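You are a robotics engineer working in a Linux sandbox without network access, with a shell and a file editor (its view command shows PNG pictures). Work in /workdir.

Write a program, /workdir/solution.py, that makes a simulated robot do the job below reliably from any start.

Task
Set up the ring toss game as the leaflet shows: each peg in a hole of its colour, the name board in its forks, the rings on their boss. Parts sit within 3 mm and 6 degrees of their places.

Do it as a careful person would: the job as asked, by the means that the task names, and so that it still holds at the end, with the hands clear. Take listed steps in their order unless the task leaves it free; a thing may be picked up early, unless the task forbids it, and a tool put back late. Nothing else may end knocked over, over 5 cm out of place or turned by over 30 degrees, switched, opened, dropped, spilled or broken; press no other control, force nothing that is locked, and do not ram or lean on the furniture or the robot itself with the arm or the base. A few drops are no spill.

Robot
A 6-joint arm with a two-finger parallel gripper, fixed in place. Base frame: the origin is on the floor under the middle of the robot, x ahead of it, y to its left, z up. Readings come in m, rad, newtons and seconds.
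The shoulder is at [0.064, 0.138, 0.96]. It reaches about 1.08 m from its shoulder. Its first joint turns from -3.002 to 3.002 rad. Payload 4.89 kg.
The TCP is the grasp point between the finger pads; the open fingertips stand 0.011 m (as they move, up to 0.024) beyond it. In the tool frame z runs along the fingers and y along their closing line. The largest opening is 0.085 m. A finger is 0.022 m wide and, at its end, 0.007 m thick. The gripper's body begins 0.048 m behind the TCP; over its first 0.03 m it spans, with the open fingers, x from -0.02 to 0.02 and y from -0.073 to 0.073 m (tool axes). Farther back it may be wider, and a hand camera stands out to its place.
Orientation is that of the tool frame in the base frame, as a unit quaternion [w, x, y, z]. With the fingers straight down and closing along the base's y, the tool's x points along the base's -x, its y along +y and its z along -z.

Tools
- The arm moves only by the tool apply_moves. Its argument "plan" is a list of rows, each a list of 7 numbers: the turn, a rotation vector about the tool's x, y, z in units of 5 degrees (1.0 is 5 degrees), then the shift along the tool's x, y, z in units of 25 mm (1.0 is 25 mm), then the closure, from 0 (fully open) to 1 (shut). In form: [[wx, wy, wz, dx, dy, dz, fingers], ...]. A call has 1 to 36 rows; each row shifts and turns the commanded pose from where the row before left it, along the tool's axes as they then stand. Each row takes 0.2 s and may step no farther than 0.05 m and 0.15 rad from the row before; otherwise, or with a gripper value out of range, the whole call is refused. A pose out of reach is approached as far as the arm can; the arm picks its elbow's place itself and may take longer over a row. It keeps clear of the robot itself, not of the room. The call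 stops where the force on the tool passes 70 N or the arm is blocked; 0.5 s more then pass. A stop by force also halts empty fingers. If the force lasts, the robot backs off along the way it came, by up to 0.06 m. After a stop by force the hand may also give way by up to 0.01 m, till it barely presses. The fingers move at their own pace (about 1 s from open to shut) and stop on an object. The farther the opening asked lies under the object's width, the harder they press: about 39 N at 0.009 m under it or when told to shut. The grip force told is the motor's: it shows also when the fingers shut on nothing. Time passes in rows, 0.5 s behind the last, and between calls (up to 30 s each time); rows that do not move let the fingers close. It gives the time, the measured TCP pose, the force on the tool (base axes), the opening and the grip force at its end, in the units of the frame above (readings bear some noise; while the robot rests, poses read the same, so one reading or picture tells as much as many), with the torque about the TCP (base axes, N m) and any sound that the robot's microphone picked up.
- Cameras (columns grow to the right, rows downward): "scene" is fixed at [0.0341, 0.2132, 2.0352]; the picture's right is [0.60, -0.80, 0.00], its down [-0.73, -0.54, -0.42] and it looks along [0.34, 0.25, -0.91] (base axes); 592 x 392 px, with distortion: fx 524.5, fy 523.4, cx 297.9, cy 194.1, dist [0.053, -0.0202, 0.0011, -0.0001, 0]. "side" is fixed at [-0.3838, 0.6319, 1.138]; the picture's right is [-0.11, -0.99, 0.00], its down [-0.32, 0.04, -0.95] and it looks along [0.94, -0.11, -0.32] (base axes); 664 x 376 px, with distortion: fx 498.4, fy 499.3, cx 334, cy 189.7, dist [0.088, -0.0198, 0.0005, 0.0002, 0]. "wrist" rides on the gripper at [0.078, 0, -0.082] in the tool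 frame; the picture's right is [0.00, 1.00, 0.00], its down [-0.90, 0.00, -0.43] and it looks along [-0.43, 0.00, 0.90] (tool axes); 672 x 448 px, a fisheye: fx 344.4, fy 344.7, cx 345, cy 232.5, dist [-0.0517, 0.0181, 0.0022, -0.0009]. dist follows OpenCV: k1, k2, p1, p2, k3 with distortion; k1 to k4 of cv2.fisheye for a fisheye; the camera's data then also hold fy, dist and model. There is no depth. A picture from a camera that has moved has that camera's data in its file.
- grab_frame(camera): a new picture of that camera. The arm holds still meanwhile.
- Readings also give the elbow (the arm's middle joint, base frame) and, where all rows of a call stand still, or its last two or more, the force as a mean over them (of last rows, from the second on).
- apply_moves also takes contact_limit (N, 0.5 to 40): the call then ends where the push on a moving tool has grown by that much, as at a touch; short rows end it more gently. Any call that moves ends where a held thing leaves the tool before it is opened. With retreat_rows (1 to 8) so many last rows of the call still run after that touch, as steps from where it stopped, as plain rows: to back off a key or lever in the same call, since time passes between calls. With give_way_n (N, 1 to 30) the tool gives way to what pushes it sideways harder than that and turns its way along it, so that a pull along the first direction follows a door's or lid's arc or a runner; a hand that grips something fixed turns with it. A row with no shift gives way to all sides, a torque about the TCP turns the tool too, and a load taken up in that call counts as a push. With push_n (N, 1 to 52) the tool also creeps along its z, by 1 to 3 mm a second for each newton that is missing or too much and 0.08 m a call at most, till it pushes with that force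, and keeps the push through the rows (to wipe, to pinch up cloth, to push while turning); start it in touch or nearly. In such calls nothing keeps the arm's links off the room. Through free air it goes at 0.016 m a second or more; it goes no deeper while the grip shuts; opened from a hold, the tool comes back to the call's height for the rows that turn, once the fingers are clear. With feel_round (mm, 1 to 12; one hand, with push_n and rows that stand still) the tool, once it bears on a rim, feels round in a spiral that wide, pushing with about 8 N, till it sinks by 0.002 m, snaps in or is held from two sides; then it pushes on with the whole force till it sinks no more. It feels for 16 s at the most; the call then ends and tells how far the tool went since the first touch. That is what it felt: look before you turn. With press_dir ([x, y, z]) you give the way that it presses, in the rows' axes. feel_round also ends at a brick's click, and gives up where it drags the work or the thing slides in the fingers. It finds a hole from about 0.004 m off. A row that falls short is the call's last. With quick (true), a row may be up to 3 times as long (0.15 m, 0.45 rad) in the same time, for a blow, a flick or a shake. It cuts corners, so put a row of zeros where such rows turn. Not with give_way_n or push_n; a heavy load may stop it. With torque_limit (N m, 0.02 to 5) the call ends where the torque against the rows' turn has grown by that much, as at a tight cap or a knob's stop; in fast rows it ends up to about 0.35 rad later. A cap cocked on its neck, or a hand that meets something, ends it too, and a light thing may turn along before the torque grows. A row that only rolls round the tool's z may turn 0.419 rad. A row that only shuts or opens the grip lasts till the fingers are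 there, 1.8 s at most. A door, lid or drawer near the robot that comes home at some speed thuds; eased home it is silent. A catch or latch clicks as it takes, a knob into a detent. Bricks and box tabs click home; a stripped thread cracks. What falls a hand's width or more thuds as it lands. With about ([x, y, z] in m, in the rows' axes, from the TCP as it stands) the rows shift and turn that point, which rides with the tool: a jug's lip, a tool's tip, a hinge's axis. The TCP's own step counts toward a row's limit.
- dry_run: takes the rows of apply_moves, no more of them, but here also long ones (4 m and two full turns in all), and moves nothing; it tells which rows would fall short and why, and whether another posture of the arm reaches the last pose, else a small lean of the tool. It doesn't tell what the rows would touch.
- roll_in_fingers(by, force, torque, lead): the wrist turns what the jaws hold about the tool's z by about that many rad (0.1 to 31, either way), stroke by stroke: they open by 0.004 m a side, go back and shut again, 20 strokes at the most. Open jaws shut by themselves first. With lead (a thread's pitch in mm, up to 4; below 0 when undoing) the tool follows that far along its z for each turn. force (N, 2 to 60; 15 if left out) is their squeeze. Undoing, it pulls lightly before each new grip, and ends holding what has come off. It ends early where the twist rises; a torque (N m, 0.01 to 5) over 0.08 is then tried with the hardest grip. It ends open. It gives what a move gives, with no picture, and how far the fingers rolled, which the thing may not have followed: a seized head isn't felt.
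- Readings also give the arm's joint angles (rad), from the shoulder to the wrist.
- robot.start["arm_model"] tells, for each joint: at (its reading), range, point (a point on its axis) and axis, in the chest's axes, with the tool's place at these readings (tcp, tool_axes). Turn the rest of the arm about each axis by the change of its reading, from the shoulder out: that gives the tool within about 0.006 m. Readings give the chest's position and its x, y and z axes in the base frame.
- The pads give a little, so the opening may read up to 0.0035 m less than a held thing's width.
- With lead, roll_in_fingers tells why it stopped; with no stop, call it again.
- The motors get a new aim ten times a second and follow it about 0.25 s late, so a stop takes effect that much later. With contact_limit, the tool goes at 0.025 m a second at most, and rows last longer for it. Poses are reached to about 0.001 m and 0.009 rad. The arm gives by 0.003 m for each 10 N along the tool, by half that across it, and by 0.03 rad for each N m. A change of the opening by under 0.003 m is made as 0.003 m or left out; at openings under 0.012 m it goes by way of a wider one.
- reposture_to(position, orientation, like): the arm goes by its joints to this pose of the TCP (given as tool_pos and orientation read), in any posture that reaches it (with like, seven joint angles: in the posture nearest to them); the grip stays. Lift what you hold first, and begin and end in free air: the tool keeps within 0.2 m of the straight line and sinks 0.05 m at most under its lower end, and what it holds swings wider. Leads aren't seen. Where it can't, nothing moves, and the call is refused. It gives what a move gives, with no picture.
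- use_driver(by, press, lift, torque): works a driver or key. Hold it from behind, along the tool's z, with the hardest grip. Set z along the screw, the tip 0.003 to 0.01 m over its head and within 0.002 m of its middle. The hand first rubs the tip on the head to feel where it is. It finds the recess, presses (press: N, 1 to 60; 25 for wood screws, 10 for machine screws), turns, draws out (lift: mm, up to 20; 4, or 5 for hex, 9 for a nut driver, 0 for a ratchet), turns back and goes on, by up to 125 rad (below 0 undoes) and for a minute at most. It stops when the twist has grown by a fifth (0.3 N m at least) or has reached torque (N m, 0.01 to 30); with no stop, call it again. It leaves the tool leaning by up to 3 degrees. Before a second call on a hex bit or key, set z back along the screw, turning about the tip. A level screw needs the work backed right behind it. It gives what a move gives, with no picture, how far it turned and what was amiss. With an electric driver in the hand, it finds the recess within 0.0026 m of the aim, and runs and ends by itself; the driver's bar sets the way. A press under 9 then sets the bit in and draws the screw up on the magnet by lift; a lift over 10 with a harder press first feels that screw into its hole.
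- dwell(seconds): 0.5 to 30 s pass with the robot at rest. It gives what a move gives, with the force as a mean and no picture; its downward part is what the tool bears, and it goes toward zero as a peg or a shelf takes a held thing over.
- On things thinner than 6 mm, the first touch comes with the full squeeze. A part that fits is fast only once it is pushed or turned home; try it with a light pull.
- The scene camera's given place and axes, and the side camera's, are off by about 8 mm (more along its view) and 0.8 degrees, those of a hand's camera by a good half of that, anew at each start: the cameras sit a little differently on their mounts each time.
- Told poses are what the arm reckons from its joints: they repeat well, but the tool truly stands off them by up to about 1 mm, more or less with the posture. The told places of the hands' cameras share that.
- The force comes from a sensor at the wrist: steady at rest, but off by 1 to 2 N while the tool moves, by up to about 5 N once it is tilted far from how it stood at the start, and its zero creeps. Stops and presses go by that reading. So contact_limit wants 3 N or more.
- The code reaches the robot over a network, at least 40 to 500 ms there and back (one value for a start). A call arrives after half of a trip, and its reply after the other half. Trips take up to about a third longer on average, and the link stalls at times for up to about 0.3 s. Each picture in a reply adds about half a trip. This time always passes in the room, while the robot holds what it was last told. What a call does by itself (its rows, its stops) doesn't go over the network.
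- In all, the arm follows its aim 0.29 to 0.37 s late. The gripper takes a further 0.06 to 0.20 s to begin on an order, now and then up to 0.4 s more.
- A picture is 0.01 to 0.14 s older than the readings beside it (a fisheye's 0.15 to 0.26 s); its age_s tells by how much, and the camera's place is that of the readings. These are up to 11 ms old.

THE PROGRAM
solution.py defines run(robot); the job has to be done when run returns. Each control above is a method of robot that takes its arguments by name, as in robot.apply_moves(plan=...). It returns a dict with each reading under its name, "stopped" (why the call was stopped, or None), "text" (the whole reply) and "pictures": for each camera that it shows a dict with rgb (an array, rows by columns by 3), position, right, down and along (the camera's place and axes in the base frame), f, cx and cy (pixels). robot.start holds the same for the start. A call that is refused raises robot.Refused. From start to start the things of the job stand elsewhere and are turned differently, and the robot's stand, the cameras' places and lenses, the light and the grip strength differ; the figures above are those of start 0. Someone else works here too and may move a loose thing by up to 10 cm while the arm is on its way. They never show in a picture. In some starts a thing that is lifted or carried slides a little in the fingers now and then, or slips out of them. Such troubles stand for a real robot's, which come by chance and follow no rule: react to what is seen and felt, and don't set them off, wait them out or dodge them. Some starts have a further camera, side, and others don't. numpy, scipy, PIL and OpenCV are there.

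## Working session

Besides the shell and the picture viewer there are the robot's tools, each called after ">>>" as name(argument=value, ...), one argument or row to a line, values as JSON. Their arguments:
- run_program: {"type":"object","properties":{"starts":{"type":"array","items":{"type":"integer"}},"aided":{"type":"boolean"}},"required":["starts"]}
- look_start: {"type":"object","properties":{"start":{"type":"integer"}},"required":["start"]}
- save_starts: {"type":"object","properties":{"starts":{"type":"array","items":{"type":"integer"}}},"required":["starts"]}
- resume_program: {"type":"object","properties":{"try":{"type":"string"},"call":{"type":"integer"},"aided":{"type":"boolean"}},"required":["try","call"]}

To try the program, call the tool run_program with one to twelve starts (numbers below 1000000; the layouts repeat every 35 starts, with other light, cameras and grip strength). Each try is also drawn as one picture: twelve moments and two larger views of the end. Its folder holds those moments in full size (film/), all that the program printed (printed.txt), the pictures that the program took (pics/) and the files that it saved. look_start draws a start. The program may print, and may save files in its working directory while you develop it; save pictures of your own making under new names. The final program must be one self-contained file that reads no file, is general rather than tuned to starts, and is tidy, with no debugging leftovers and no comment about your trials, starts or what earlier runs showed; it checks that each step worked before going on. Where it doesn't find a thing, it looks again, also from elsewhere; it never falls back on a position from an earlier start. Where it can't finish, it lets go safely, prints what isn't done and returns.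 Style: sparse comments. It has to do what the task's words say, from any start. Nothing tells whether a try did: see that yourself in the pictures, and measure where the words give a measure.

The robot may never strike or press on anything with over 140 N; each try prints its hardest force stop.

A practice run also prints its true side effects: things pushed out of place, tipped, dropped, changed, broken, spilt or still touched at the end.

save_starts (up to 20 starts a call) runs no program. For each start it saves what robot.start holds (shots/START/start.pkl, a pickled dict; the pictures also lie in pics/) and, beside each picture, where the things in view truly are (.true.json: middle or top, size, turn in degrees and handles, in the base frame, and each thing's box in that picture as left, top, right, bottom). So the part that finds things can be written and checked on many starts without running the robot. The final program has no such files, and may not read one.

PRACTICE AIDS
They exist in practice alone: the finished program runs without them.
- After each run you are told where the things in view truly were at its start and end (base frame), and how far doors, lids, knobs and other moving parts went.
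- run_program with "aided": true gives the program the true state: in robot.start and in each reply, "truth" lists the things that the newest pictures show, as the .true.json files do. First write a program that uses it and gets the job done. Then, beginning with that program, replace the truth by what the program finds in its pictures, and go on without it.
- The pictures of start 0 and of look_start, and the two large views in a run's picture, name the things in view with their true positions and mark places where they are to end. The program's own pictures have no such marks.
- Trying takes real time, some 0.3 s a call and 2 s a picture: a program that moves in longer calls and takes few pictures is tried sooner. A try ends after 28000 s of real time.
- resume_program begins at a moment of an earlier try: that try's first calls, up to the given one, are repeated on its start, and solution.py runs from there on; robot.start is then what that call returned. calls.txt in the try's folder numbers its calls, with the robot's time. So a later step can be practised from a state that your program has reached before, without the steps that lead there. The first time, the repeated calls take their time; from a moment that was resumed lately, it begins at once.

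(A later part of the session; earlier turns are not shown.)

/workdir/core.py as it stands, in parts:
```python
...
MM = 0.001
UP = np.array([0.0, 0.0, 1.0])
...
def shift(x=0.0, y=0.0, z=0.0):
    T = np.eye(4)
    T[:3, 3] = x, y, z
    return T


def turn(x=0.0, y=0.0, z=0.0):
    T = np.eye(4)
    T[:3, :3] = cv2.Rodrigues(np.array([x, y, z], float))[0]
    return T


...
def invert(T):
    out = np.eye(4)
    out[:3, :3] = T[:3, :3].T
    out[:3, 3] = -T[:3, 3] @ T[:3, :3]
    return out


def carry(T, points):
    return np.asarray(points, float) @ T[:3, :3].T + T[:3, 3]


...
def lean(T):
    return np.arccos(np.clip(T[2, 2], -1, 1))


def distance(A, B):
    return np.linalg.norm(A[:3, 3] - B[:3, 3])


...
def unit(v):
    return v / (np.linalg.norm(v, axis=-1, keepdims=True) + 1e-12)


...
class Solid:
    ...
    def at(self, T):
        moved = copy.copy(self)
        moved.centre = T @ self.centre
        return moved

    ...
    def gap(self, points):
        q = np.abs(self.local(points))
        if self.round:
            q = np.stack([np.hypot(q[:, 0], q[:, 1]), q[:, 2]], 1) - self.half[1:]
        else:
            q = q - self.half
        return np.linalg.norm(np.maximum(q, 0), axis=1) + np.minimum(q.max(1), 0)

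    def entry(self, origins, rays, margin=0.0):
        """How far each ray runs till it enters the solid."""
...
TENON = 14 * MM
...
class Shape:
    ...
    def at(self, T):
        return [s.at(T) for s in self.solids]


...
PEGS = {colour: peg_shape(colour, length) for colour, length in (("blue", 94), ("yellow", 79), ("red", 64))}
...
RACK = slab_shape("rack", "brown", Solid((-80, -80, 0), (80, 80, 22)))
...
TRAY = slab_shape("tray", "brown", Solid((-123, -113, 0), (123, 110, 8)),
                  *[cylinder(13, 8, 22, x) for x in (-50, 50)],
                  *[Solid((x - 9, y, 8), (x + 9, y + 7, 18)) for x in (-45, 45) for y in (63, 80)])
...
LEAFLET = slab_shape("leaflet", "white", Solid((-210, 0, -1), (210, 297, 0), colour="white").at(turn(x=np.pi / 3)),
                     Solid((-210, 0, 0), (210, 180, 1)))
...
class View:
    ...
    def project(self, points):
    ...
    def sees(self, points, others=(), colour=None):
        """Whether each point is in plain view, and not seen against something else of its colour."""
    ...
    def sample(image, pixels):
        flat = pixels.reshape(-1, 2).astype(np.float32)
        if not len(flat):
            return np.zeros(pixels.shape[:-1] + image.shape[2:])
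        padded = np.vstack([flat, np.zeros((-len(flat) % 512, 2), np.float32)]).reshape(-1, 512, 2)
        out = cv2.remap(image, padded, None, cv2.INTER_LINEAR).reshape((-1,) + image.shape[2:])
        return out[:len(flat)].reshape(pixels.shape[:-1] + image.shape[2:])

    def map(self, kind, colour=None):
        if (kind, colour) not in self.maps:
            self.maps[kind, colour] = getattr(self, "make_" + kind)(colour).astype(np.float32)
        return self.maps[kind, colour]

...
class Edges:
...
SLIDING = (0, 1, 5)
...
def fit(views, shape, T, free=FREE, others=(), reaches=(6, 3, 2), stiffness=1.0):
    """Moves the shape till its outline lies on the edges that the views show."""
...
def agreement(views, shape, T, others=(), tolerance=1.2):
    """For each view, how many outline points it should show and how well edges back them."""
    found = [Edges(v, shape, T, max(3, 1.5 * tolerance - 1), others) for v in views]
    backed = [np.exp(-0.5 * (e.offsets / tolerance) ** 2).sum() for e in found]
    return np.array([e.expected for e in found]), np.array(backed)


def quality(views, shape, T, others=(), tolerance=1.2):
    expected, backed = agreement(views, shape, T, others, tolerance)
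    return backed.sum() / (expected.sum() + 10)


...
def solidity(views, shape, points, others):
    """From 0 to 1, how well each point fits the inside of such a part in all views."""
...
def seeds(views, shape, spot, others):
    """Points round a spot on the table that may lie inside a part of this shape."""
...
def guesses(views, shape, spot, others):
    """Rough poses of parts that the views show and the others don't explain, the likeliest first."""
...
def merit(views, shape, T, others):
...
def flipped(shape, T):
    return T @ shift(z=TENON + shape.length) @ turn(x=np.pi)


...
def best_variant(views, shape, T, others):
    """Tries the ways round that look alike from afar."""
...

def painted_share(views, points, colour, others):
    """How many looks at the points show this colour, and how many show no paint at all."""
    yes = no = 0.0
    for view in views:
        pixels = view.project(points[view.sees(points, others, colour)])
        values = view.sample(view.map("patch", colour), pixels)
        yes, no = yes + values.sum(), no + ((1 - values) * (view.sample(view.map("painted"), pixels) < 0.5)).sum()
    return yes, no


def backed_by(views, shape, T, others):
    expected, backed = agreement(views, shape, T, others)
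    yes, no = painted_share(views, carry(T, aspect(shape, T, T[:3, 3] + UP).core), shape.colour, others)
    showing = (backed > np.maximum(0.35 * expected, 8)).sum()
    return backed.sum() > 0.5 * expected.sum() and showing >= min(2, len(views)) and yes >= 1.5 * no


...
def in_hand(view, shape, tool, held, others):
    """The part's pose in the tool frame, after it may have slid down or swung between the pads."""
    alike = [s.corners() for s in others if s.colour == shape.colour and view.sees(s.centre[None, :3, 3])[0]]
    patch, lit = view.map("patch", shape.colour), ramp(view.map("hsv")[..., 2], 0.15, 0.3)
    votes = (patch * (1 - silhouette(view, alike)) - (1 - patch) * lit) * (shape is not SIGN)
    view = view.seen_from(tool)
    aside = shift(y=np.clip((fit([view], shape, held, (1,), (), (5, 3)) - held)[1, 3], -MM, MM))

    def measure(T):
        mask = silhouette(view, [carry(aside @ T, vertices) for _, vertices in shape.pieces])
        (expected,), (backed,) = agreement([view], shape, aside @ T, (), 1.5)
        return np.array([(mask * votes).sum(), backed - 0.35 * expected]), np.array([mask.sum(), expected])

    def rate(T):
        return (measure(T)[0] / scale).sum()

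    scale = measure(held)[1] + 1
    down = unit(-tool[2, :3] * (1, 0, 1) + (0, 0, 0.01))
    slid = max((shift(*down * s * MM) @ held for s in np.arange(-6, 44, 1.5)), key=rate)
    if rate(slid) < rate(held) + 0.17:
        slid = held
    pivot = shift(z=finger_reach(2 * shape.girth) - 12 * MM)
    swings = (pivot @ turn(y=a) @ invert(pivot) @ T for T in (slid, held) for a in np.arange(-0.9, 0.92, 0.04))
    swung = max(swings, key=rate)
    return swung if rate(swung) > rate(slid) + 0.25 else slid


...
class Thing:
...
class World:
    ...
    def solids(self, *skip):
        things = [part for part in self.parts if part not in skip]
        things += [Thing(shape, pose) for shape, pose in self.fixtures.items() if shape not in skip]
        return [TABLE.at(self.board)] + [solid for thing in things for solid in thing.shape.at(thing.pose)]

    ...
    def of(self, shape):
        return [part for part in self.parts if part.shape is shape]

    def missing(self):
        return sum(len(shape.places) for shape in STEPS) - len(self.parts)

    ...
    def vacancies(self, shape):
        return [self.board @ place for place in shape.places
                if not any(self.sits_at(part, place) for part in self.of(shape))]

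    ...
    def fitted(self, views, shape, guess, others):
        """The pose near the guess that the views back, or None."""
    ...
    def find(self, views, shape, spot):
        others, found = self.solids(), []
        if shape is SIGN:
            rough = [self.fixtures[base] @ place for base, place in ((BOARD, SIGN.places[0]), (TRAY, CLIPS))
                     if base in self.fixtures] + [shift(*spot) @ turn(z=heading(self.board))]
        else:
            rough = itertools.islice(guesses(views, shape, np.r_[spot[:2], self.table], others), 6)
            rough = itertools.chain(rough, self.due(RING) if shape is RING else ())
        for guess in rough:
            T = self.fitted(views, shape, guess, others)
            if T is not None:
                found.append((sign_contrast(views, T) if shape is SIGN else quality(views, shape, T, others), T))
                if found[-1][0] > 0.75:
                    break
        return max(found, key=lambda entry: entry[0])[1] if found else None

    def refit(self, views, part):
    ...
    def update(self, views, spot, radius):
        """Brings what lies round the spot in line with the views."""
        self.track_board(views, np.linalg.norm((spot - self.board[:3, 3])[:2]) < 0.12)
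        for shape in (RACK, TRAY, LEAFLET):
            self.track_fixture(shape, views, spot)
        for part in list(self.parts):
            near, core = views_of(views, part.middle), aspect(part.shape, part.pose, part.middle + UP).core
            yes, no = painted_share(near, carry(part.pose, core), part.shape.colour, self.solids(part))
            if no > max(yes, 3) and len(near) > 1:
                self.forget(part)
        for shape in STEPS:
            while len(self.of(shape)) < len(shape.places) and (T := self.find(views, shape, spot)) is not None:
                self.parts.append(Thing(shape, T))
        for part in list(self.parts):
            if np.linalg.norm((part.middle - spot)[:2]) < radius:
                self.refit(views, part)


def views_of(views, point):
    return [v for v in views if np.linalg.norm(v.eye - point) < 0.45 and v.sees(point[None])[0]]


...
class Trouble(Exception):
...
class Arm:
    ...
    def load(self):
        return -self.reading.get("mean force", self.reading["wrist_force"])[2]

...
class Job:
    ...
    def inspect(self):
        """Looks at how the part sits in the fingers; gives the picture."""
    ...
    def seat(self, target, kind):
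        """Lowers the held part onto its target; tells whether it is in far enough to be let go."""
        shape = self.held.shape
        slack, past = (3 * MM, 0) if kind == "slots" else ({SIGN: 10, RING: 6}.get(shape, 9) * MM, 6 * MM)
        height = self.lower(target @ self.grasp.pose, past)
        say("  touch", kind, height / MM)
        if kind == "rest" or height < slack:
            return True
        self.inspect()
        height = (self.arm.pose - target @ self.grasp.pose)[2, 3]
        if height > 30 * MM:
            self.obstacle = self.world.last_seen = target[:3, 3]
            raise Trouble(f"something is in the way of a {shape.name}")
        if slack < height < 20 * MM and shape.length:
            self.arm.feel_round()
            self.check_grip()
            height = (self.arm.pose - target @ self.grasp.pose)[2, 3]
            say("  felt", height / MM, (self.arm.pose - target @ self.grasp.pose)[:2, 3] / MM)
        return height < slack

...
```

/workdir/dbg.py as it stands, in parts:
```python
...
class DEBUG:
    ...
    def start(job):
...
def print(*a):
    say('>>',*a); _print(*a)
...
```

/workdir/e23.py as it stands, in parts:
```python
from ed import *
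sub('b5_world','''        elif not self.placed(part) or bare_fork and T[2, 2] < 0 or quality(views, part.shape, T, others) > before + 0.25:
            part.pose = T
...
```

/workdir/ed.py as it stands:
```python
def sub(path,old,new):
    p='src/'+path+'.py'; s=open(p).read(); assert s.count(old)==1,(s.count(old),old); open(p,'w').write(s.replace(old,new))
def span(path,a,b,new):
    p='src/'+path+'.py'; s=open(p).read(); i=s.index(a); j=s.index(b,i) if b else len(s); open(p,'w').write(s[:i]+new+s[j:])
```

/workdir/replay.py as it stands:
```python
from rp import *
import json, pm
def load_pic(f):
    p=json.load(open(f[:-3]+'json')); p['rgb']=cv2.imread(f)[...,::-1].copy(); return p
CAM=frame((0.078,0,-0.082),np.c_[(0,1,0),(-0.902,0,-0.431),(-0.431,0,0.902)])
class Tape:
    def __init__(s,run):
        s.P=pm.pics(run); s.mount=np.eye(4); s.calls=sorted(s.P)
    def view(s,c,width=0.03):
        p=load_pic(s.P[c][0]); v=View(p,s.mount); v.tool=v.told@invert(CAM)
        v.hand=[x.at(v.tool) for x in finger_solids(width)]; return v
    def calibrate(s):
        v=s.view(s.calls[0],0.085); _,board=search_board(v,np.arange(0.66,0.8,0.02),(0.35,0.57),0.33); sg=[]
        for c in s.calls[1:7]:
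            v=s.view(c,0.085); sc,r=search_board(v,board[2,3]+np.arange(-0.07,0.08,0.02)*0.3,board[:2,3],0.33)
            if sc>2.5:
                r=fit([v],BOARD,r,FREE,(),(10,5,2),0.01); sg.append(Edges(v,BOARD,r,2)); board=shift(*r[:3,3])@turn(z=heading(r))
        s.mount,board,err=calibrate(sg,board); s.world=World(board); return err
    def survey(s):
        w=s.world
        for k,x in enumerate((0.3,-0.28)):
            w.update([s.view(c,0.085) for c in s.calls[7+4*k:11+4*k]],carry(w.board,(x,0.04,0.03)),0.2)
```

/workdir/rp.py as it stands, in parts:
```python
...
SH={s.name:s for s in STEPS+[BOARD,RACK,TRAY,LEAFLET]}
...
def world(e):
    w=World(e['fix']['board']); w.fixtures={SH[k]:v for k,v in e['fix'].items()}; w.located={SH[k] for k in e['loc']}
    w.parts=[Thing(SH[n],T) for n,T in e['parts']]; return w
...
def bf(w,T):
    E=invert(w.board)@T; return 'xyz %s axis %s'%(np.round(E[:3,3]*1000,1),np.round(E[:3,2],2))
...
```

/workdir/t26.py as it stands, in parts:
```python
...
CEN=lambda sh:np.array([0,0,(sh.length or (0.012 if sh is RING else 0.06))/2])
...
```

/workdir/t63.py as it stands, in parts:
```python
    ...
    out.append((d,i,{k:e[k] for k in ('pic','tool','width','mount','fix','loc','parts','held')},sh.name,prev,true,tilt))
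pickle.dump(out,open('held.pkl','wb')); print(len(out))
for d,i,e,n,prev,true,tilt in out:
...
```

View /workdir/v/a.png

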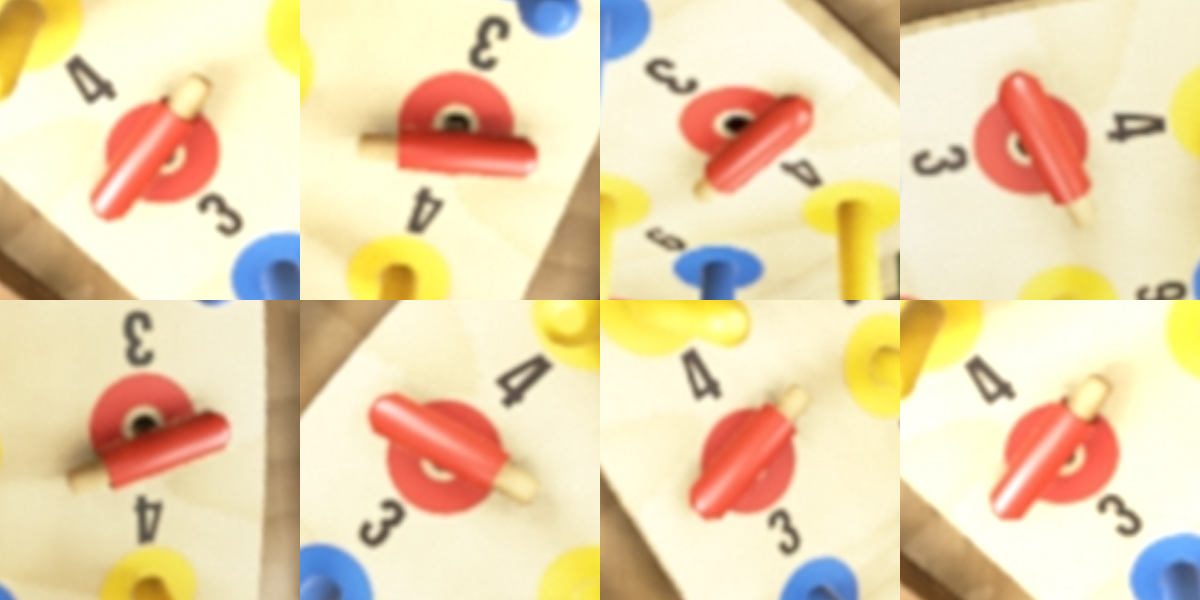

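```bash
cd /workdir && export OMP_NUM_THREADS=1 && cat > t65.py <<'E'
from replay import *
t=Tape('037_start1046'); t.mount,B,fx,parts=pickle.load(open('s1046.pkl','rb')); red=PEGS['red']
def fresh():
    w=World(B); w.fixtures={SH[k]:v for k,v in fx.items()}; w.located={RACK,TRAY,LEAFLET}; w.parts=[Thing(SH[n],T) for n,T in parts]; return w
c=np.array([0.314,0.679,0.752]); w=fresh(); others=w.solids()
for cs in ((367,369,371),(443,445,447,449),(451,453,455,457)):
    vs=[t.view(k,0.085) for k in cs]; print(cs,[round(np.linalg.norm(v.eye-c),2) for v in vs])
    sd=seeds(vs,red,np.r_[c[:2],w.table],others); print(' seeds',len(sd),'solidity at middle',solidity(vs,red,c[None],others))
    for g in itertools.islice(guesses(vs,red,np.r_[c[:2],w.table],others),3):
        T=best_variant(vs,red,g,others); print('  guess',bf(w,g),'->',bf(w,T),backed_by(vs,red,T,others))
    best=max((shift(*c)@turn(z=a)@turn(y=np.pi/2)@shift(z=-0.032) for a in np.arange(0,6.28,0.1)),key=lambda T:quality(vs,red,T,others,2))
    T=best_variant(vs,red,best,others); print('  true',bf(w,best),'->',bf(w,T),backed_by(vs,red,T,others),np.round(agreement(vs,red,T,others)).tolist(),painted_share(vs,carry(T,red.core),'red',others),solidity(vs,red,carry(T,red.core),others).round(2))
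    w=fresh(); w.parts.append(Thing(red,w.vacancies(red)[0])); p=w.parts[-1]
    print('  as placed',np.round(agreement(vs,red,p.pose,w.solids(p))).tolist(),painted_share(vs,carry(p.pose,red.core),'red',w.solids(p))); w.update(vs,c,0.14); print('  update ->',[(q is p,bf(w,q.pose)) for q in w.of(red)[2:]]); w=fresh()
E
python t65.py
```

```text
(367, 369, 371) [np.float64(0.3), np.float64(0.32), np.float64(0.26)]
 seeds 12 solidity at middle [0.]
  true xyz [-78.4   2.9  31.5] axis [-0.98 -0.2   0.  ] -> xyz [-77.9   4.9  32.1] axis [-0.97 -0.23  0.  ] False [[13.0, 19.0, 22.0], [8.0, 5.0, 18.0]] (np.float32(2.7333984), np.float32(0.0)) [0.   0.   0.   0.   0.34]
  as placed [[15.0, 17.0, 0.0], [0.0, 0.0, 0.0]] (np.float64(0.0), np.float64(3.0))
  update -> [(True, 'xyz [-110.  -10.   10.] axis [0. 0. 1.]')]
(443, 445, 447, 449) [np.float64(0.3), np.float64(0.31), np.float64(0.31), np.float64(0.3)]
 seeds 15 solidity at middle [0.]
  guess xyz [-84.4  10.5  21.6] axis [-0.54 -0.61  0.57] -> xyz [-87.7  10.1  21.8] axis [-0.54 -0.59  0.6 ] False
  guess xyz [-78.9  16.5  15.6] axis [-0.54 -0.61  0.57] -> xyz [-80.7  11.2   5.1] axis [-0.51 -0.46  0.73] False
  guess xyz [-90.    4.5  27.6] axis [-0.54 -0.61  0.57] -> xyz [-88.4  10.   24.7] axis [-0.55 -0.62  0.56] False
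  true xyz [-78.4   2.9  31.5] axis [-0.98 -0.2   0.  ] -> xyz [-77.6   4.1  31.8] axis [-0.97 -0.23  0.  ] True [[12.0, 18.0, 23.0, 17.0], [5.0, 8.0, 13.0, 15.0]] (np.float64(2.0), np.float64(1.0)) [0.   0.42 0.   0.   0.09]
  as placed [[12.0, 12.0, 26.0, 12.0], [0.0, 0.0, 0.0, 0.0]] (np.float32(1.0), np.float32(6.0))
  update -> []
(451, 453, 455, 457) [np.float64(0.37), np.float64(0.38), np.float64(0.31), np.float64(0.29)]
 seeds 3 solidity at middle [0.]
  true xyz [-78.4   2.9  31.5] axis [-0.98 -0.2   0.  ] -> xyz [-80.9   9.9  25.8] axis [-0.93 -0.36  0.  ] False [[9.0, 14.0, 15.0, 14.0], [2.0, 8.0, 7.0, 8.0]] (np.float32(3.0), np.float32(0.0)) [0.   0.   0.   0.   0.28]
  as placed [[17.0, 25.0, 13.0, 9.0], [2.0, 1.0, 0.0, 0.0]] (np.float64(0.0), np.float64(6.0))
  update -> []
```

```bash
cd /workdir && export OMP_NUM_THREADS=1 && python - <<'E'
from ed import *
sub('b4_find','''def painted_share(views, points, colour, others):''','''def across_disc(views, shape, centre, others):
    """The pose of a peg that lies across a disc of its own colour, going by the paint round the disc, or None."""
    cells = np.array(list(itertools.product(range(-60, 61), range(-60, 61), [0]))) * MM
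    points = cells + centre + shape.girth * UP
    votes = np.zeros(len(points))
    for view in views:
        painted = view.sample(view.map("patch", shape.colour), view.project(points))
        votes += view.sees(points, others, shape.colour) * (2 * painted - 1) / len(views)
    options = []
    for yaw in np.arange(36) * np.pi / 36:
        T = turn(z=yaw) @ turn(y=np.pi / 2) @ shift(*-shape.core[0])
        footprint = (shape.solids[0].at(T).gap(cells) < -MM).reshape(121, 121)
        area = cv2.filter2D(votes.reshape(121, 121), -1, footprint * 1.0, borderType=cv2.BORDER_CONSTANT).ravel()
        best = np.argmax(area * (np.linalg.norm(cells, axis=1) < 25 * MM))
        options.append((area[best], shift(*points[best]) @ T))
    area, T = max(options, key=lambda option: option[0])
    across_disc.area = area
    if area < 50:
        return None
    ways = [fit(views, shape, way, SLIDING, others, (3, 2), 10) for way in (T, flipped(shape, T))]
    T = max(ways, key=lambda way: merit(views, shape, way, others))
    across_disc.q = quality(views, shape, T, others)
    return T if quality(views, shape, T, others) > 0.25 else None


def painted_share(views, points, colour, others):''')
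E
cat src/a_geom.py src/b*.py src/c*.py src/d*.py src/e*.py > core.py
cat > t66.py <<'E'
exec(open('t65.py').read().split('for cs in')[0])
import time
cen=w.vacancies(red)[0][:3,3]+TENON*UP
sets=[(367,369,371),(443,445,447,449),(451,453,455,457),(461,463,465,467)]+[tuple(t.calls[-4:])]
for cs in sets:
    vs=views_of([t.view(k,0.085) for k in cs],cen); t0=time.time(); across_disc.q=0; T=across_disc(vs,red,cen,others)
    print(cs,len(vs),'area %.0f q %.2f'%(across_disc.area,across_disc.q),T is not None and bf(w,T),'%.2fs'%(time.time()-t0))
    if T is not None:
        F=w.fitted(vs,red,T,others); print('     refit',F is not None and bf(w,F))
# empty discs
res=[]
for f in sorted(glob.glob('runs/*/log.pkl')):
    if f[5:8]<'018': continue
    L=pickle.load(open(f,'rb'))
    for i in range(11,len(L)-3,9):
        es=L[i:i+3]
        if any(e['held'] for e in es) or not es[-1]['parts'] or i+3>=len(L): continue
        w=world(L[i+3]); vs=[view(e) for e in es]
        if w.missing() or L[i+3]['held']: continue
        for sh in PEGS.values():
            for V in w.vacancies(sh):
                cen=V[:3,3]+TENON*UP; near=views_of(vs,cen)
                if len(near)<2: continue
                across_disc.q=0; T=across_disc(near,sh,cen,w.solids()); res.append((across_disc.area,across_disc.q,T is not None,f,i,sh.name))
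res.sort(reverse=True); print(len(res)); [print('%.0f %.2f'%r[:2],*r[2:]) for r in res[:10]]
E
python t66.py
```

```text
(367, 369, 371) 3 area 49 q 0.00 False 0.18s
(443, 445, 447, 449) 4 area 30 q 0.00 False 0.18s
(451, 453, 455, 457) 4 area 23 q 0.00 False 0.19s
(461, 463, 465, 467) 3 area 44 q 0.00 False 0.16s
(909, 911, 913, 915) 4 area 15 q 0.00 False 0.18s
316
107 0.17 False runs/021_start5/log.pkl 38 red peg
46 0.00 False runs/021_start11/log.pkl 38 red peg
22 0.00 False runs/038_start1045/log.pkl 101 blue peg
0 0.00 False runs/020_start33/log.pkl 38 red peg
0 0.00 False runs/036_start0/log.pkl 29 red peg
0 0.00 False runs/021_start5/log.pkl 29 blue peg
0 0.00 False runs/036_start12/log.pkl 38 blue peg
0 0.00 False runs/020_start33/log.pkl 47 blue peg
0 0.00 False runs/036_start13/log.pkl 29 blue peg
0 0.00 False runs/024_start65/log.pkl 110 red peg
```

```bash
cd /workdir && export OMP_NUM_THREADS=1 && sed -i 's/if area < 50:/if area < 10:/' src/b4_find.py && cat src/a_geom.py src/b*.py src/c*.py src/d*.py src/e*.py > core.py && python t66.py
```

```text
(367, 369, 371) 3 area 49 q 0.39 xyz [-76.3 -14.6  32. ] axis [-0.99  0.12  0.  ] 0.23s
     refit False
(443, 445, 447, 449) 4 area 30 q 0.43 xyz [-78.8   7.   32. ] axis [-0.92 -0.39  0.  ] 0.23s
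     refit False
(451, 453, 455, 457) 4 area 23 q 0.35 xyz [-75.8  -6.5  32. ] axis [-1.   -0.02  0.  ] 0.23s
     refit False
(461, 463, 465, 467) 3 area 44 q 0.71 xyz [-78.    3.2  32. ] axis [-0.97 -0.23  0.  ] 0.21s
     refit xyz [-78.1   3.2  32. ] axis [-0.97 -0.23  0.  ]
(909, 911, 913, 915) 4 area 15 q 0.51 xyz [-77.9   5.1  32. ] axis [-0.97 -0.23  0.  ] 0.24s
     refit xyz [-77.8   5.1  32. ] axis [-0.97 -0.23  0.  ]
316
107 0.17 False runs/021_start5/log.pkl 38 red peg
46 0.28 True runs/021_start11/log.pkl 38 red peg
22 0.62 True runs/038_start1045/log.pkl 101 blue peg
0 0.00 False runs/020_start33/log.pkl 38 red peg
0 0.00 False runs/036_start0/log.pkl 29 red peg
0 0.00 False runs/021_start5/log.pkl 29 blue peg
0 0.00 False runs/036_start12/log.pkl 38 blue peg
0 0.00 False runs/020_start33/log.pkl 47 blue peg
0 0.00 False runs/036_start13/log.pkl 29 blue peg
0 0.00 False runs/024_start65/log.pkl 110 red peg
```

```bash
cd /workdir && export OMP_NUM_THREADS=1 && python - <<'E'
from ed import *
span('b4_find','def across_disc(','def painted_share','''def across_disc(views, shape, centre, others):
    """The pose of a peg that lies across a disc of its own colour, going by the paint round the disc, or None."""
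    cells = np.array(list(itertools.product(range(-60, 61), range(-60, 61), [0]))) * MM
    points = cells + centre + shape.girth * UP
    votes = np.zeros(len(points))
    for view in views:
        painted = view.sample(view.map("patch", shape.colour), view.project(points))
        votes += view.sees(points, others, shape.colour) * (2 * painted - 1) / len(views)
    ways = []
    for yaw in np.arange(24) * np.pi / 24:
        T = turn(z=yaw) @ turn(y=np.pi / 2) @ shift(*-shape.core[0])
        footprint = (shape.solids[0].at(T).gap(cells) < -MM).reshape(121, 121)
        area = cv2.filter2D(votes.reshape(121, 121), -1, footprint * 1.0, borderType=cv2.BORDER_CONSTANT).ravel()
        area *= np.linalg.norm(cells, axis=1) < 25 * MM
        if area.max() > 8:
            T = shift(*points[area.argmax()]) @ T
            ways += [fit(views, shape, way, SLIDING, others, (4, 3, 2)) for way in (T, flipped(shape, T))]
    best = max(ways, key=lambda way: merit(views, shape, way, others), default=None)
    across_disc.area = len(ways); across_disc.q = quality(views, shape, best, others) if ways else 0
    return best if ways and quality(views, shape, best, others) > 0.36 else None


''')
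E
cat src/a_geom.py src/b*.py src/c*.py src/d*.py src/e*.py > core.py && python t66.py; python - <<'E'
from rp import *
for r,i in (('038_start1045',101),('021_start11',38),('021_start5',38)):
    L,_=load(r); B=invert(L[i]['fix']['board'])
    print(r,{(x['name'][:4],*np.rint(carry(B,x['centre'])*1000).astype(int).tolist(),x['tilt']) for e in L[i:i+3] for x in e['truth'] if 'peg' in x['name'] and abs(carry(B,x['centre'])[0])<0.16})
E
```

```text
(367, 369, 371) 3 area 16 q 0.46 xyz [-77.9   4.9  32. ] axis [-0.97 -0.23  0.  ] 0.40s
     refit xyz [-78.    4.9  32. ] axis [-0.97 -0.23  0.  ]
(443, 445, 447, 449) 4 area 6 q 0.52 xyz [-77.6   3.8  32. ] axis [-0.98 -0.22  0.  ] 0.29s
     refit xyz [-77.6   4.   32. ] axis [-0.97 -0.22  0.  ]
(451, 453, 455, 457) 4 area 12 q 0.35 False 0.40s
(461, 463, 465, 467) 3 area 8 q 0.69 xyz [-78.1   3.4  32. ] axis [-0.97 -0.23  0.  ] 0.25s
     refit xyz [-78.1   3.2  32. ] axis [-0.97 -0.23  0.  ]
(909, 911, 913, 915) 4 area 10 q 0.53 xyz [-77.8   4.9  32. ] axis [-0.97 -0.23  0.  ] 0.36s
     refit xyz [-77.9   5.1  32. ] axis [-0.97 -0.23  0.  ]
316
14 0.18 False runs/021_start5/log.pkl 38 red peg
8 0.30 False runs/021_start11/log.pkl 38 red peg
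2 0.55 True runs/038_start1045/log.pkl 101 blue peg
0 0.00 False runs/038_start1046/log.pkl 47 yellow peg
0 0.00 False runs/038_start1046/log.pkl 38 yellow peg
0 0.00 False runs/038_start1046/log.pkl 38 yellow peg
0 0.00 False runs/038_start1046/log.pkl 38 yellow peg
0 0.00 False runs/038_start1046/log.pkl 38 red peg
0 0.00 False runs/038_start1046/log.pkl 38 red peg
0 0.00 False runs/038_start1046/log.pkl 38 blue peg
038_start1045 {('blue', -110, -82, 57, 0), ('blue', -35, 62, 57, 0), ('blue', 36, -2, 32, 90)}
021_start11 set()
021_start5 set()
```

```bash
cd /workdir && export OMP_NUM_THREADS=1 && python - <<'E'
from ed import *
sub('b4_find','''    across_disc.area = len(ways); across_disc.q = quality(views, shape, best, others) if ways else 0
    return best if ways and quality(views, shape, best, others) > 0.36 else None''','''    return best if ways and quality(views, shape, best, others) > 0.4 else None''')
sub('b5_world','''        return max(found, key=lambda entry: entry[0])[1] if found else None
''','''        if found:
            return max(found, key=lambda entry: entry[0])[1]
        for hole in self.vacancies(shape) if shape in PEGS.values() else ():
            centre = hole[:3, 3] + TENON * UP
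            near = views_of(views, centre)
            if len(near) > 1 and (T := across_disc(near, shape, centre, others)) is not None:
                return T
        return None
''')
sub('b5_world','''            if no > max(yes, 3) and len(near) > 1:''','''            if no > yes and no >= 3 and len(near) > 1:''')
E
cat src/a_geom.py src/b*.py src/c*.py src/d*.py src/e*.py > core.py
cat > t67.py <<'E'
from t26 import *
import inspect
src=inspect.getsource(core.in_hand).replace("    return swung if","    out=swung if rate(swung) > rate(slid) + 0.25 else slid; m,n=measure(out); m0,n0=measure(held); in_hand.g=(*(m/(n+1)),n[0]/n0[0],*(m0/(n0+1)))\n    return swung if")
exec(src,core.__dict__); in_hand=core.in_hand
D=pickle.load(open('held.pkl','rb')); R=[]
for j,(d,i,e,n,prev,true,tilt) in enumerate(D):
    sh=SH[n]
    if abs(tilt-np.degrees(lean(e['tool']@prev)))>4: continue
    v=view(e); so=world(e).solids(); down=unit(-e['tool'][2,:3]*(1,0,1)); T=shift(*down*((true-carry(prev,CEN(sh)))@down))@prev
    for k,pr in (('0',T),('8',shift(*-down*.008)@T),('rot',shift(z=.012)@turn(y=.35*(-1)**i)@shift(z=-.012)@T)):
        if k!='0' and j%4: continue
        est=in_hand(v,sh,e['tool'],pr,so); R.append((k,n,d[5:],i,distance(est,T)*1000,distance(est,pr)*1000,*in_hand.g))
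pickle.dump(R,open('r67.pkl','wb'))
E
cat > t68.py <<'E'
import pickle,numpy as np,collections
R=pickle.load(open('r67.pkl','rb')); G=collections.defaultdict(list)
for r in R: G[r[0],r[1]].append(r[4:])
for k in sorted(G):
    a=np.array(G[k]); good=a[(a[:,0]<4)]
    print(k,len(a),'bad',(a[:,0]>=4).sum(),'bad&moved',((a[:,0]>=4)&(a[:,1]>0.1)).sum(),'good: votes',np.percentile(good[:,2],(0,3,50)).round(2).tolist(),'edges',np.percentile(good[:,3],(0,3,50)).round(2).tolist())
for r in R:
    if r[0]=='0' and r[4]>3: print(r[1:4],np.round(r[4:],2).tolist())
E
time python t67.py; python t68.py
```

```text
('0', 'blue peg') 215 bad 3 bad&moved 3 good: votes [-0.03, 0.16, 0.58] edges [-0.32, -0.29, -0.01]
('0', 'fork') 286 bad 1 bad&moved 1 good: votes [0.48, 0.58, 0.7] edges [-0.01, 0.07, 0.25]
('0', 'name board') 112 bad 6 bad&moved 6 good: votes [0.0, 0.0, 0.0] edges [-0.21, 0.11, 0.43]
('0', 'red peg') 260 bad 2 bad&moved 2 good: votes [-0.0, 0.21, 0.65] edges [-0.25, -0.18, 0.16]
('0', 'yellow peg') 202 bad 11 bad&moved 11 good: votes [0.11, 0.18, 0.43] edges [-0.2, -0.15, -0.06]
('8', 'blue peg') 54 bad 2 bad&moved 2 good: votes [-0.03, 0.14, 0.64] edges [-0.3, -0.28, 0.01]
('8', 'fork') 70 bad 3 bad&moved 0 good: votes [0.52, 0.54, 0.7] edges [0.1, 0.16, 0.26]
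('8', 'name board') 28 bad 25 bad&moved 14 good: votes [0.0, 0.0, 0.0] edges [0.44, 0.45, 0.5]
('8', 'red peg') 66 bad 6 bad&moved 1 good: votes [0.2, 0.38, 0.7] edges [-0.25, -0.14, 0.15]
('8', 'yellow peg') 49 bad 10 bad&moved 10 good: votes [0.16, 0.22, 0.49] edges [-0.15, -0.14, -0.01]
('rot', 'blue peg') 54 bad 25 bad&moved 7 good: votes [0.42, 0.46, 0.67] edges [-0.14, -0.13, 0.04]
('rot', 'fork') 70 bad 17 bad&moved 14 good: votes [0.5, 0.54, 0.72] edges [-0.01, 0.12, 0.25]
('rot', 'name board') 28 bad 17 bad&moved 1 good: votes [0.0, 0.0, 0.0] edges [0.17, 0.22, 0.42]
('rot', 'red peg') 66 bad 30 bad&moved 17 good: votes [0.18, 0.33, 0.67] edges [-0.08, -0.08, 0.17]
('rot', 'yellow peg') 49 bad 39 bad&moved 29 good: votes [0.27, 0.27, 0.47] edges [-0.06, -0.06, -0.0]
('yellow peg', '012_start0', 62) [4.5, 4.5, 0.57, -0.03, 0.92, 0.45, -0.15]
('name board', '014_start13', 32) [4.5, 4.5, 0.0, 0.57, 0.94, 0.0, 0.38]
('yellow peg', '014_start13', 57) [4.5, 4.5, 0.5, -0.0, 0.93, 0.39, -0.13]
('name board', '014_start14', 32) [6.0, 6.0, 0.0, 0.34, 0.92, 0.0, 0.16]
('red peg', '014_start14', 80) [4.5, 4.5, 0.7, 0.14, 0.93, 0.62, -0.04]
('yellow peg', '014_start2', 57) [4.5, 4.5, 0.56, -0.01, 0.93, 0.45, -0.11]
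('yellow peg', '014_start4', 62) [4.5, 4.5, 0.57, -0.02, 0.92, 0.45, -0.16]
('name board', '014_start8', 32) [6.0, 6.0, 0.0, 0.5, 0.94, 0.0, 0.24]
('yellow peg', '014_start8', 58) [4.5, 4.5, 0.61, 0.03, 0.93, 0.52, -0.09]
('yellow peg', '014_start8', 67) [4.5, 4.5, 0.59, 0.03, 0.92, 0.46, -0.12]
('red peg', '014_start8', 75) [4.5, 4.5, 0.77, 0.09, 0.93, 0.65, -0.09]
('name board', '017_start17', 62) [4.5, 4.5, 0.0, 0.56, 0.95, 0.0, 0.34]
('fork', '018_start31', 54) [4.88, 4.88, 0.56, 0.06, 0.87, 0.35, -0.14]
('yellow peg', '024_start59', 70) [4.5, 4.5, 0.52, -0.02, 0.93, 0.41, -0.14]
('yellow peg', '024_start59', 76) [4.5, 4.5, 0.46, -0.04, 0.93, 0.37, -0.16]
('yellow peg', '024_start59', 77) [4.5, 4.5, 0.42, -0.02, 0.93, 0.34, -0.17]
('yellow peg', '024_start61', 64) [4.5, 4.5, 0.62, 0.01, 0.93, 0.49, -0.12]
('name board', '027_start66', 56) [4.5, 4.5, 0.0, 0.49, 0.96, 0.0, 0.29]
('yellow peg', '027_start66', 98) [13.5, 13.5, 0.51, -0.01, 0.79, 0.33, -0.13]
('name board', '038_start1045', 35) [4.5, 4.5, 0.0, 0.51, 0.94, 0.0, 0.31]
('blue peg', '038_start1045', 44) [34.98, 34.98, 0.58, -0.34, 0.43, 0.08, -0.32]
('blue peg', '038_start1045', 83) [36.59, 36.59, 0.44, -0.34, 0.41, 0.05, -0.3]
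('blue peg', '038_start1045', 100) [34.18, 34.18, 0.51, -0.34, 0.43, 0.06, -0.33]
real	3m47.794s
user	3m39.378s
sys	0m4.298s
```

```bash
cd /workdir && python - <<'E'
from ed import *
sub('b4_find','''    return swung if rate(swung) > rate(slid) + 0.25 else slid
''','''    outlined = quality([view], shape, aside @ swung, (), 1.5) > 0.17
    return swung if outlined and rate(swung) > rate(slid) + 0.25 else slid
''')
E
grep -h 'it sank' runs/013_start20/trace.txt | head -1 | cut -c1-300; cat > solution.py <<'E'
import numpy as np
from scipy.spatial.transform import Rotation
def run(robot):
    r=robot.apply_moves(plan=[[0]*6+[1]]*2); w,x,y,z=r["orientation"]; R=Rotation.from_quat([x,y,z,w]).as_matrix(); print(r["tool_pos"],r["wrist_force"],r["wrist_torque"])
    r=robot.apply_moves(plan=[[0]*6+[1]]*3,feel_round=6,push_n=9,press_dir=(-R[2]).tolist())
    print(r["stopped"]); print(r["text"][:700]); print([k for k in r])
    p=robot.grab_frame(camera="wrist"); print([(t["centre"],t["tilt"]) for t in p["truth"] if "red" in t["name"]])
E
```

```text
290 #37   felt 2.13 [0.09 0.86]  it sank and bears again, or is held from t
```

>>> resume_program(
  try="037_start1046",
  call=360,
  aided=true,
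)

```text
start 1046: the program ran to its end; ended at 882 s after 3 calls; force stops 0; side effects: toss red1 is still touched; picture: runs/039_start1046/film.png
truly, at the start (base frame, m): ring toss board middle [0.389, 0.599, 0.754], turned -48.0 degrees; yellow peg middle [0.254, 0.785, 0.768], turned -45.0 degrees; blue peg middle [0.29, 0.82, 0.775], turned -45.0 degrees; red peg middle [0.238, 0.691, 0.746], turned 53.0 degrees; red peg middle [0.282, 0.734, 0.744], turned 112.0 degrees; yellow peg middle [0.219, 0.82, 0.768], turned -45.0 degrees; blue peg middle [0.254, 0.856, 0.775], turned -45.0 degrees; blue peg middle [0.219, 0.891, 0.775], turned -45.0 degrees; red peg middle [0.184, 0.785, 0.76], turned 63.0 degrees; yellow peg middle [0.184, 0.856, 0.768], turned -45.0 degrees; green fork post middle [0.578, 0.487, 0.739], turned -168.0 degrees; green fork post middle [0.686, 0.375, 0.766], turned -45.0 degrees; name board middle [0.703, 0.463, 0.758], turned -45.0 degrees; orange ring middle [0.54, 0.417, 0.734], turned -45.0 degrees; orange ring middle [0.599, 0.359, 0.734], turned -45.0 degrees; orange ring middle [0.658, 0.3, 0.734], turned -45.0 degrees
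truly, at the end (base frame, m): ring toss board middle [0.389, 0.599, 0.754], turned -48.0 degrees; yellow peg middle [0.355, 0.515, 0.77], turned -83.0 degrees; blue peg middle [0.255, 0.627, 0.777], turned -66.0 degrees; red peg middle [0.304, 0.571, 0.762], turned 161.0 degrees; red peg middle [0.317, 0.669, 0.762], turned 118.0 degrees; yellow peg middle [0.358, 0.618, 0.77], turned -68.0 degrees; blue peg middle [0.408, 0.563, 0.777], turned -86.0 degrees; blue peg middle [0.411, 0.667, 0.777], turned -82.0 degrees; red peg middle [0.461, 0.611, 0.762], turned 38.0 degrees; yellow peg middle [0.361, 0.723, 0.77], turned -68.0 degrees; green fork post middle [0.396, 0.76, 0.767], turned 131.0 degrees; green fork post middle [0.502, 0.641, 0.767], turned -48.0 degrees; name board middle [0.449, 0.7, 0.798], turned -48.0 degrees; orange ring middle [0.54, 0.417, 0.734], turned -45.0 degrees; orange ring middle [0.599, 0.359, 0.734], turned -45.0 degrees; orange ring middle [0.658, 0.3, 0.734], turned -45.0 degrees
[0.2942, 0.6844, 0.7904] [-2.2, 1.4, 1.8] [-0.06, -0.09, -0.03]
stopped in row 3: it sank and bears again, or is held from two sides; the commanded pose is now the measured one
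time_s: 882.1
tool_pos: [0.293, 0.6829, 0.7682]
orientation: [0.435, 0.235, 0.862, -0.117]
wrist_force: [-2.0, 2.4, 2.9]
mean force: [-3.85, 2.41, 8.62]
wrist_torque: [-0.08, 0.0, -0.11]
gripper_width: 0.0153
finger_force: 45.8
joint angles: [1.316, 1.026, 0.0, 1.185, 1.862, 2.456, 2.014]
elbow: [0.1451, 0.353, 1.1802]
joints allow a turn about the tool's z of: [1.047, -5.061]
the tool went since the first touch: [-0.0008, -0.0018, -0.0219]
chest position: [0.0001, 0.0, 0.9601]
chest axes: [[1.0, -0.0001, 0.0], [0.0001, 1.0, 0.0], [0.0, 0.0, 1.0]]
stopped in row 3: it sank and bears again, or is held from two sides; the commanded pose is now the measured one
['stopped', 'text', 'time_s', 'tool_pos', 'orientation', 'wrist_force', 'mean force', 'wrist_torque', 'gripper_width', 'finger_force', 'joint angles', 'elbow', "joints allow a turn about the tool's z of", 'the tool went since the first touch', 'chest position', 'chest axes', 'stopped in row 3', 'truth', 'pictures']
[([0.304, 0.571, 0.762], 0), ([0.317, 0.669, 0.762], 64), ([0.461, 0.611, 0.762], 0)]
```

```bash
cd /workdir && cp runs/037_start1036/solution.py solution.py; ls runs/039*/pics
```

```text
407_wrist.json
407_wrist.png
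411_wrist.json
411_wrist.png
```

```bash
cd /workdir && python - <<'E'
from ed import *
sub('e_job','''            height = (self.arm.pose - target @ self.grasp.pose)[2, 3]
            say("  felt", height / MM, (self.arm.pose - target @ self.grasp.pose)[:2, 3] / MM)
        return height < slack
''','''            height = (self.arm.pose - target @ self.grasp.pose)[2, 3]
            say("  felt", height / MM, (self.arm.pose - target @ self.grasp.pose)[:2, 3] / MM)
            self.inspect()
            if height < -6 * MM or lean(self.arm.pose @ invert(self.grasp.pose)) > 0.35:
                raise Trouble(f"a {shape.name} turned in the fingers")
        return height < slack
''')
E
cat > probe.py <<'E'
import numpy as np, collections
def run(robot):
    def rings():
        p = robot.grab_frame(camera="wrist")
        return np.array(sorted((t["centre"] for t in p["truth"] if "orange" in t["name"]), key=lambda c: c[2]))[:, :2] * 1000
    def grip(w):
        return robot.apply_moves(plan=[[0, 0, 0, 0, 0, 0, float(np.clip(1 - w / 0.0855, 0, 1))]])
    still = [[0] * 6 + [1]] * 2
    rng = np.random.default_rng(1); res = collections.defaultdict(list); yaw = 0
    seat = robot.start["tool_pos"][2]; before = rings(); home = before[2]
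    for n in range(18):
        for name in ("press", "above", "above+soft"):
            grip(0)
            new = rng.uniform(-14, 14)
            r = robot.apply_moves(plan=[[0, 0, 0, 0, 0, -0.32, 1]] + [[0, 0, (new - yaw) / 20, 0, 0, 0, 1]] * 4 + still); yaw = new
            drop = r["tool_pos"][2] - seat + (0.006 if name == "press" else -0.0007); k = int(drop / 0.004) + 1
            r = robot.apply_moves(plan=[[0, 0, 0, 0, 0, drop / k / 0.025, 1]] * k + still, contact_limit=4)
            if "soft" in name:
                grip(r["gripper_width"] - 0.002)
            grip(0.085)
            now = rings()
            res[name].append("%.0f/%.0f" % (np.linalg.norm(now[2] - home), np.linalg.norm(now[1] - before[1]))); before = now
    for k, v in res.items():
        print(k, " ".join(v))
E
cp probe.py solution.py; python - <<'E'
from rp import *
L,_=load('038_start1046')
for i in range(143,149): print(i,L[i]['t'],[x['centre'] for x in L[i]['truth'] if 'orange' in x['name']])
L,_=load('038_start1045')
for i in range(215,221): print(i,L[i]['t'],[x['centre'] for x in L[i]['truth'] if 'orange' in x['name']])
E
```

```text
143 979.9 [[0.54, 0.417, 0.734], [0.408, 0.459, 0.75], [0.408, 0.458, 0.762]]
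144 984.4 [[0.54, 0.417, 0.759], [0.408, 0.459, 0.75], [0.408, 0.458, 0.762]]
145 987.7 [[0.409, 0.458, 0.828], [0.408, 0.459, 0.75], [0.408, 0.458, 0.762]]
146 994.9 [[0.408, 0.458, 0.774], [0.408, 0.459, 0.75], [0.406, 0.459, 0.762]]
147 1003.6 [[0.408, 0.458, 0.774], [0.408, 0.459, 0.75], [0.406, 0.459, 0.762]]
148 1008.5 [[0.408, 0.458, 0.774], [0.408, 0.459, 0.75], [0.406, 0.459, 0.762]]
215 1595.5 [[0.38, 0.424, 0.75], [0.38, 0.425, 0.762], [0.568, 0.314, 0.758]]
216 1599.6 [[0.38, 0.424, 0.75], [0.38, 0.425, 0.762], [0.38, 0.424, 0.828]]
217 1606.8 [[0.38, 0.424, 0.75], [0.38, 0.425, 0.762], [0.377, 0.424, 0.774]]
218 1616.5 [[0.38, 0.424, 0.75], [0.382, 0.425, 0.762], [0.377, 0.425, 0.774]]
219 1626.5 [[0.38, 0.424, 0.75], [0.382, 0.425, 0.762], [0.377, 0.424, 0.774]]
220 1635.4 [[0.38, 0.424, 0.75], [0.382, 0.425, 0.762], [0.377, 0.424, 0.774]]
```

>>> resume_program(
  try="028_start1028",
  call=390,
  aided=true,
)

```text
start 1028: the program ran to its end; ended at 1385 s after 289 calls; force stops 0; side effects: none; picture: runs/040_start1028/film.png
truly, at the start (base frame, m): ring toss board middle [0.423, 0.641, 0.754], turned -46.0 degrees; yellow peg middle [0.29, 0.82, 0.768], turned -45.0 degrees; blue peg middle [0.325, 0.856, 0.775], turned -45.0 degrees; red peg middle [0.255, 0.785, 0.76], turned -45.0 degrees; red peg middle [0.268, 0.968, 0.752], turned 153.0 degrees; yellow peg middle [0.255, 0.856, 0.768], turned -45.0 degrees; blue peg middle [0.29, 0.891, 0.775], turned -45.0 degrees; blue peg middle [0.255, 0.926, 0.775], turned -45.0 degrees; red peg middle [0.349, 0.935, 0.728], turned 134.0 degrees; yellow peg middle [0.219, 0.891, 0.768], turned -45.0 degrees; green fork post middle [0.626, 0.524, 0.765], turned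 -159.0 degrees; green fork post middle [0.721, 0.41, 0.766], turned -45.0 degrees; name board middle [0.739, 0.499, 0.758], turned -45.0 degrees; orange ring middle [0.576, 0.453, 0.734], turned -45.0 degrees; orange ring middle [0.634, 0.394, 0.734], turned -45.0 degrees; orange ring middle [0.693, 0.335, 0.734], turned -45.0 degrees
truly, at the end (base frame, m): ring toss board middle [0.423, 0.641, 0.754], turned -46.0 degrees; yellow peg middle [0.391, 0.556, 0.77], turned -81.0 degrees; blue peg middle [0.443, 0.605, 0.777], turned -80.0 degrees; red peg middle [0.496, 0.654, 0.762], turned -57.0 degrees; red peg middle [0.339, 0.61, 0.762], turned 172.0 degrees; yellow peg middle [0.392, 0.659, 0.77], turned -83.0 degrees; blue peg middle [0.288, 0.664, 0.777], turned -62.0 degrees; blue peg middle [0.443, 0.709, 0.777], turned -70.0 degrees; red peg middle [0.34, 0.713, 0.762], turned 88.0 degrees; yellow peg middle [0.392, 0.764, 0.77], turned -51.0 degrees; green fork post middle [0.425, 0.801, 0.767], turned -46.0 degrees; green fork post middle [0.536, 0.686, 0.767], turned -46.0 degrees; name board middle [0.48, 0.744, 0.798], turned -46.0 degrees; orange ring middle [0.446, 0.5, 0.75], turned 40.0 degrees; orange ring middle [0.444, 0.501, 0.762], turned 4.0 degrees; orange ring middle [0.444, 0.501, 0.774], turned -7.0 degrees
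press 3/0 1/0 1/0 1/0 1/0 1/0 1/3 1/0 2/0 1/0 2/1 2/0 3/0 2/0 2/0 3/0 3/0 3/0
above 1/1 1/0 1/1 1/0 1/3 1/0 1/4 2/0 2/0 1/0 1/0 2/0 2/0 2/0 2/0 3/0 3/2 3/0
above+soft 1/0 1/0 1/1 1/0 1/0 2/0 2/0 2/0 1/0 2/0 1/0 2/0 2/4 2/0 3/2 3/0 3/0 3/0
```

```bash
cd /workdir && cp runs/037_start1036/solution.py solution.py
```

```text
(no output)
```

```bash
cd /workdir && cat > probe.py <<'E'
import numpy as np
def run(robot):
    still = [[0] * 6 + [1]] * 3
    def go(d):
        return robot.apply_moves(plan=[[0, 0, 0, *(np.array(d) / 25), 1]] + still)
    r = go((0, 0, -2.5)); home = np.array(r["tool_pos"])
    for a in np.radians([0, 180, 90, 270, 45, 225, 135, 315]):
        u = np.array([np.cos(a), np.sin(a), 0]); f0 = np.array(robot.dwell(seconds=0.5)["mean force"]); out = []; n = 0
        for n in range(1, 14):
            r = go(0.4 * u); f = np.linalg.norm((np.array(r["mean force"]) - f0)[:2])
            out.append("%.1f:%.1f" % (np.linalg.norm((np.array(r["tool_pos"]) - home)[:2]) * 1000, f))
            if f > 2.2:
                break
        print("%.0f" % np.degrees(a), " ".join(out[-5:]))
        go(-0.4 * n * u)
    robot.apply_moves(plan=[[0] * 7])
E
cp probe.py solution.py
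```

```text
(no output)
```

>>> resume_program(
  try="028_start1028",
  call=390,
  aided=true,
)

```text
start 1028: the program ran to its end; ended at 1069 s after 88 calls; force stops 0; side effects: none; picture: runs/041_start1028/film.png
truly, at the start (base frame, m): ring toss board middle [0.423, 0.641, 0.754], turned -46.0 degrees; yellow peg middle [0.29, 0.82, 0.768], turned -45.0 degrees; blue peg middle [0.325, 0.856, 0.775], turned -45.0 degrees; red peg middle [0.255, 0.785, 0.76], turned -45.0 degrees; red peg middle [0.268, 0.968, 0.752], turned 153.0 degrees; yellow peg middle [0.255, 0.856, 0.768], turned -45.0 degrees; blue peg middle [0.29, 0.891, 0.775], turned -45.0 degrees; blue peg middle [0.255, 0.926, 0.775], turned -45.0 degrees; red peg middle [0.349, 0.935, 0.728], turned 134.0 degrees; yellow peg middle [0.219, 0.891, 0.768], turned -45.0 degrees; green fork post middle [0.626, 0.524, 0.765], turned -159.0 degrees; green fork post middle [0.721, 0.41, 0.766], turned -45.0 degrees; name board middle [0.739, 0.499, 0.758], turned -45.0 degrees; orange ring middle [0.576, 0.453, 0.734], turned -45.0 degrees; orange ring middle [0.634, 0.394, 0.734], turned -45.0 degrees; orange ring middle [0.693, 0.335, 0.734], turned -45.0 degrees
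truly, at the end (base frame, m): ring toss board middle [0.423, 0.641, 0.754], turned -46.0 degrees; yellow peg middle [0.391, 0.556, 0.77], turned -81.0 degrees; blue peg middle [0.443, 0.605, 0.777], turned -80.0 degrees; red peg middle [0.496, 0.654, 0.762], turned -57.0 degrees; red peg middle [0.339, 0.609, 0.762], turned 172.0 degrees; yellow peg middle [0.392, 0.659, 0.77], turned -83.0 degrees; blue peg middle [0.288, 0.664, 0.777], turned -62.0 degrees; blue peg middle [0.443, 0.709, 0.777], turned -70.0 degrees; red peg middle [0.34, 0.713, 0.762], turned 88.0 degrees; yellow peg middle [0.392, 0.764, 0.77], turned -51.0 degrees; green fork post middle [0.425, 0.801, 0.767], turned -46.0 degrees; green fork post middle [0.536, 0.686, 0.767], turned -46.0 degrees; name board middle [0.48, 0.743, 0.798], turned -46.0 degrees; orange ring middle [0.447, 0.5, 0.75], turned 39.0 degrees; orange ring middle [0.447, 0.501, 0.762], turned 31.0 degrees; orange ring middle [0.446, 0.502, 0.774], turned 2.0 degrees
0 4.0:0.2 4.0:0.2 4.0:0.3 4.4:2.2 4.4:2.2
180 0.8:0.0 0.8:0.0 1.6:1.4 1.7:1.8 1.7:3.5
90 1.0:0.4 2.0:0.6 2.0:0.8 2.0:0.8 2.3:2.7
270 1.4:0.3 2.5:0.6 2.5:0.6 2.5:0.6 2.5:2.8
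45 2.1:0.4 2.1:0.4 3.0:0.7 3.0:0.7 3.6:2.2
225 1.2:0.4 1.2:0.5 1.2:0.5 1.7:0.6 1.7:3.6
135 0.5:0.2 1.8:0.0 1.8:0.3 1.8:0.3 1.9:2.4
315 2.8:0.4 3.7:0.6 3.6:0.7 3.7:0.7 3.8:2.9
```

```bash
cd /workdir && cp runs/037_start1036/solution.py solution.py
```

```text
(no output)
```

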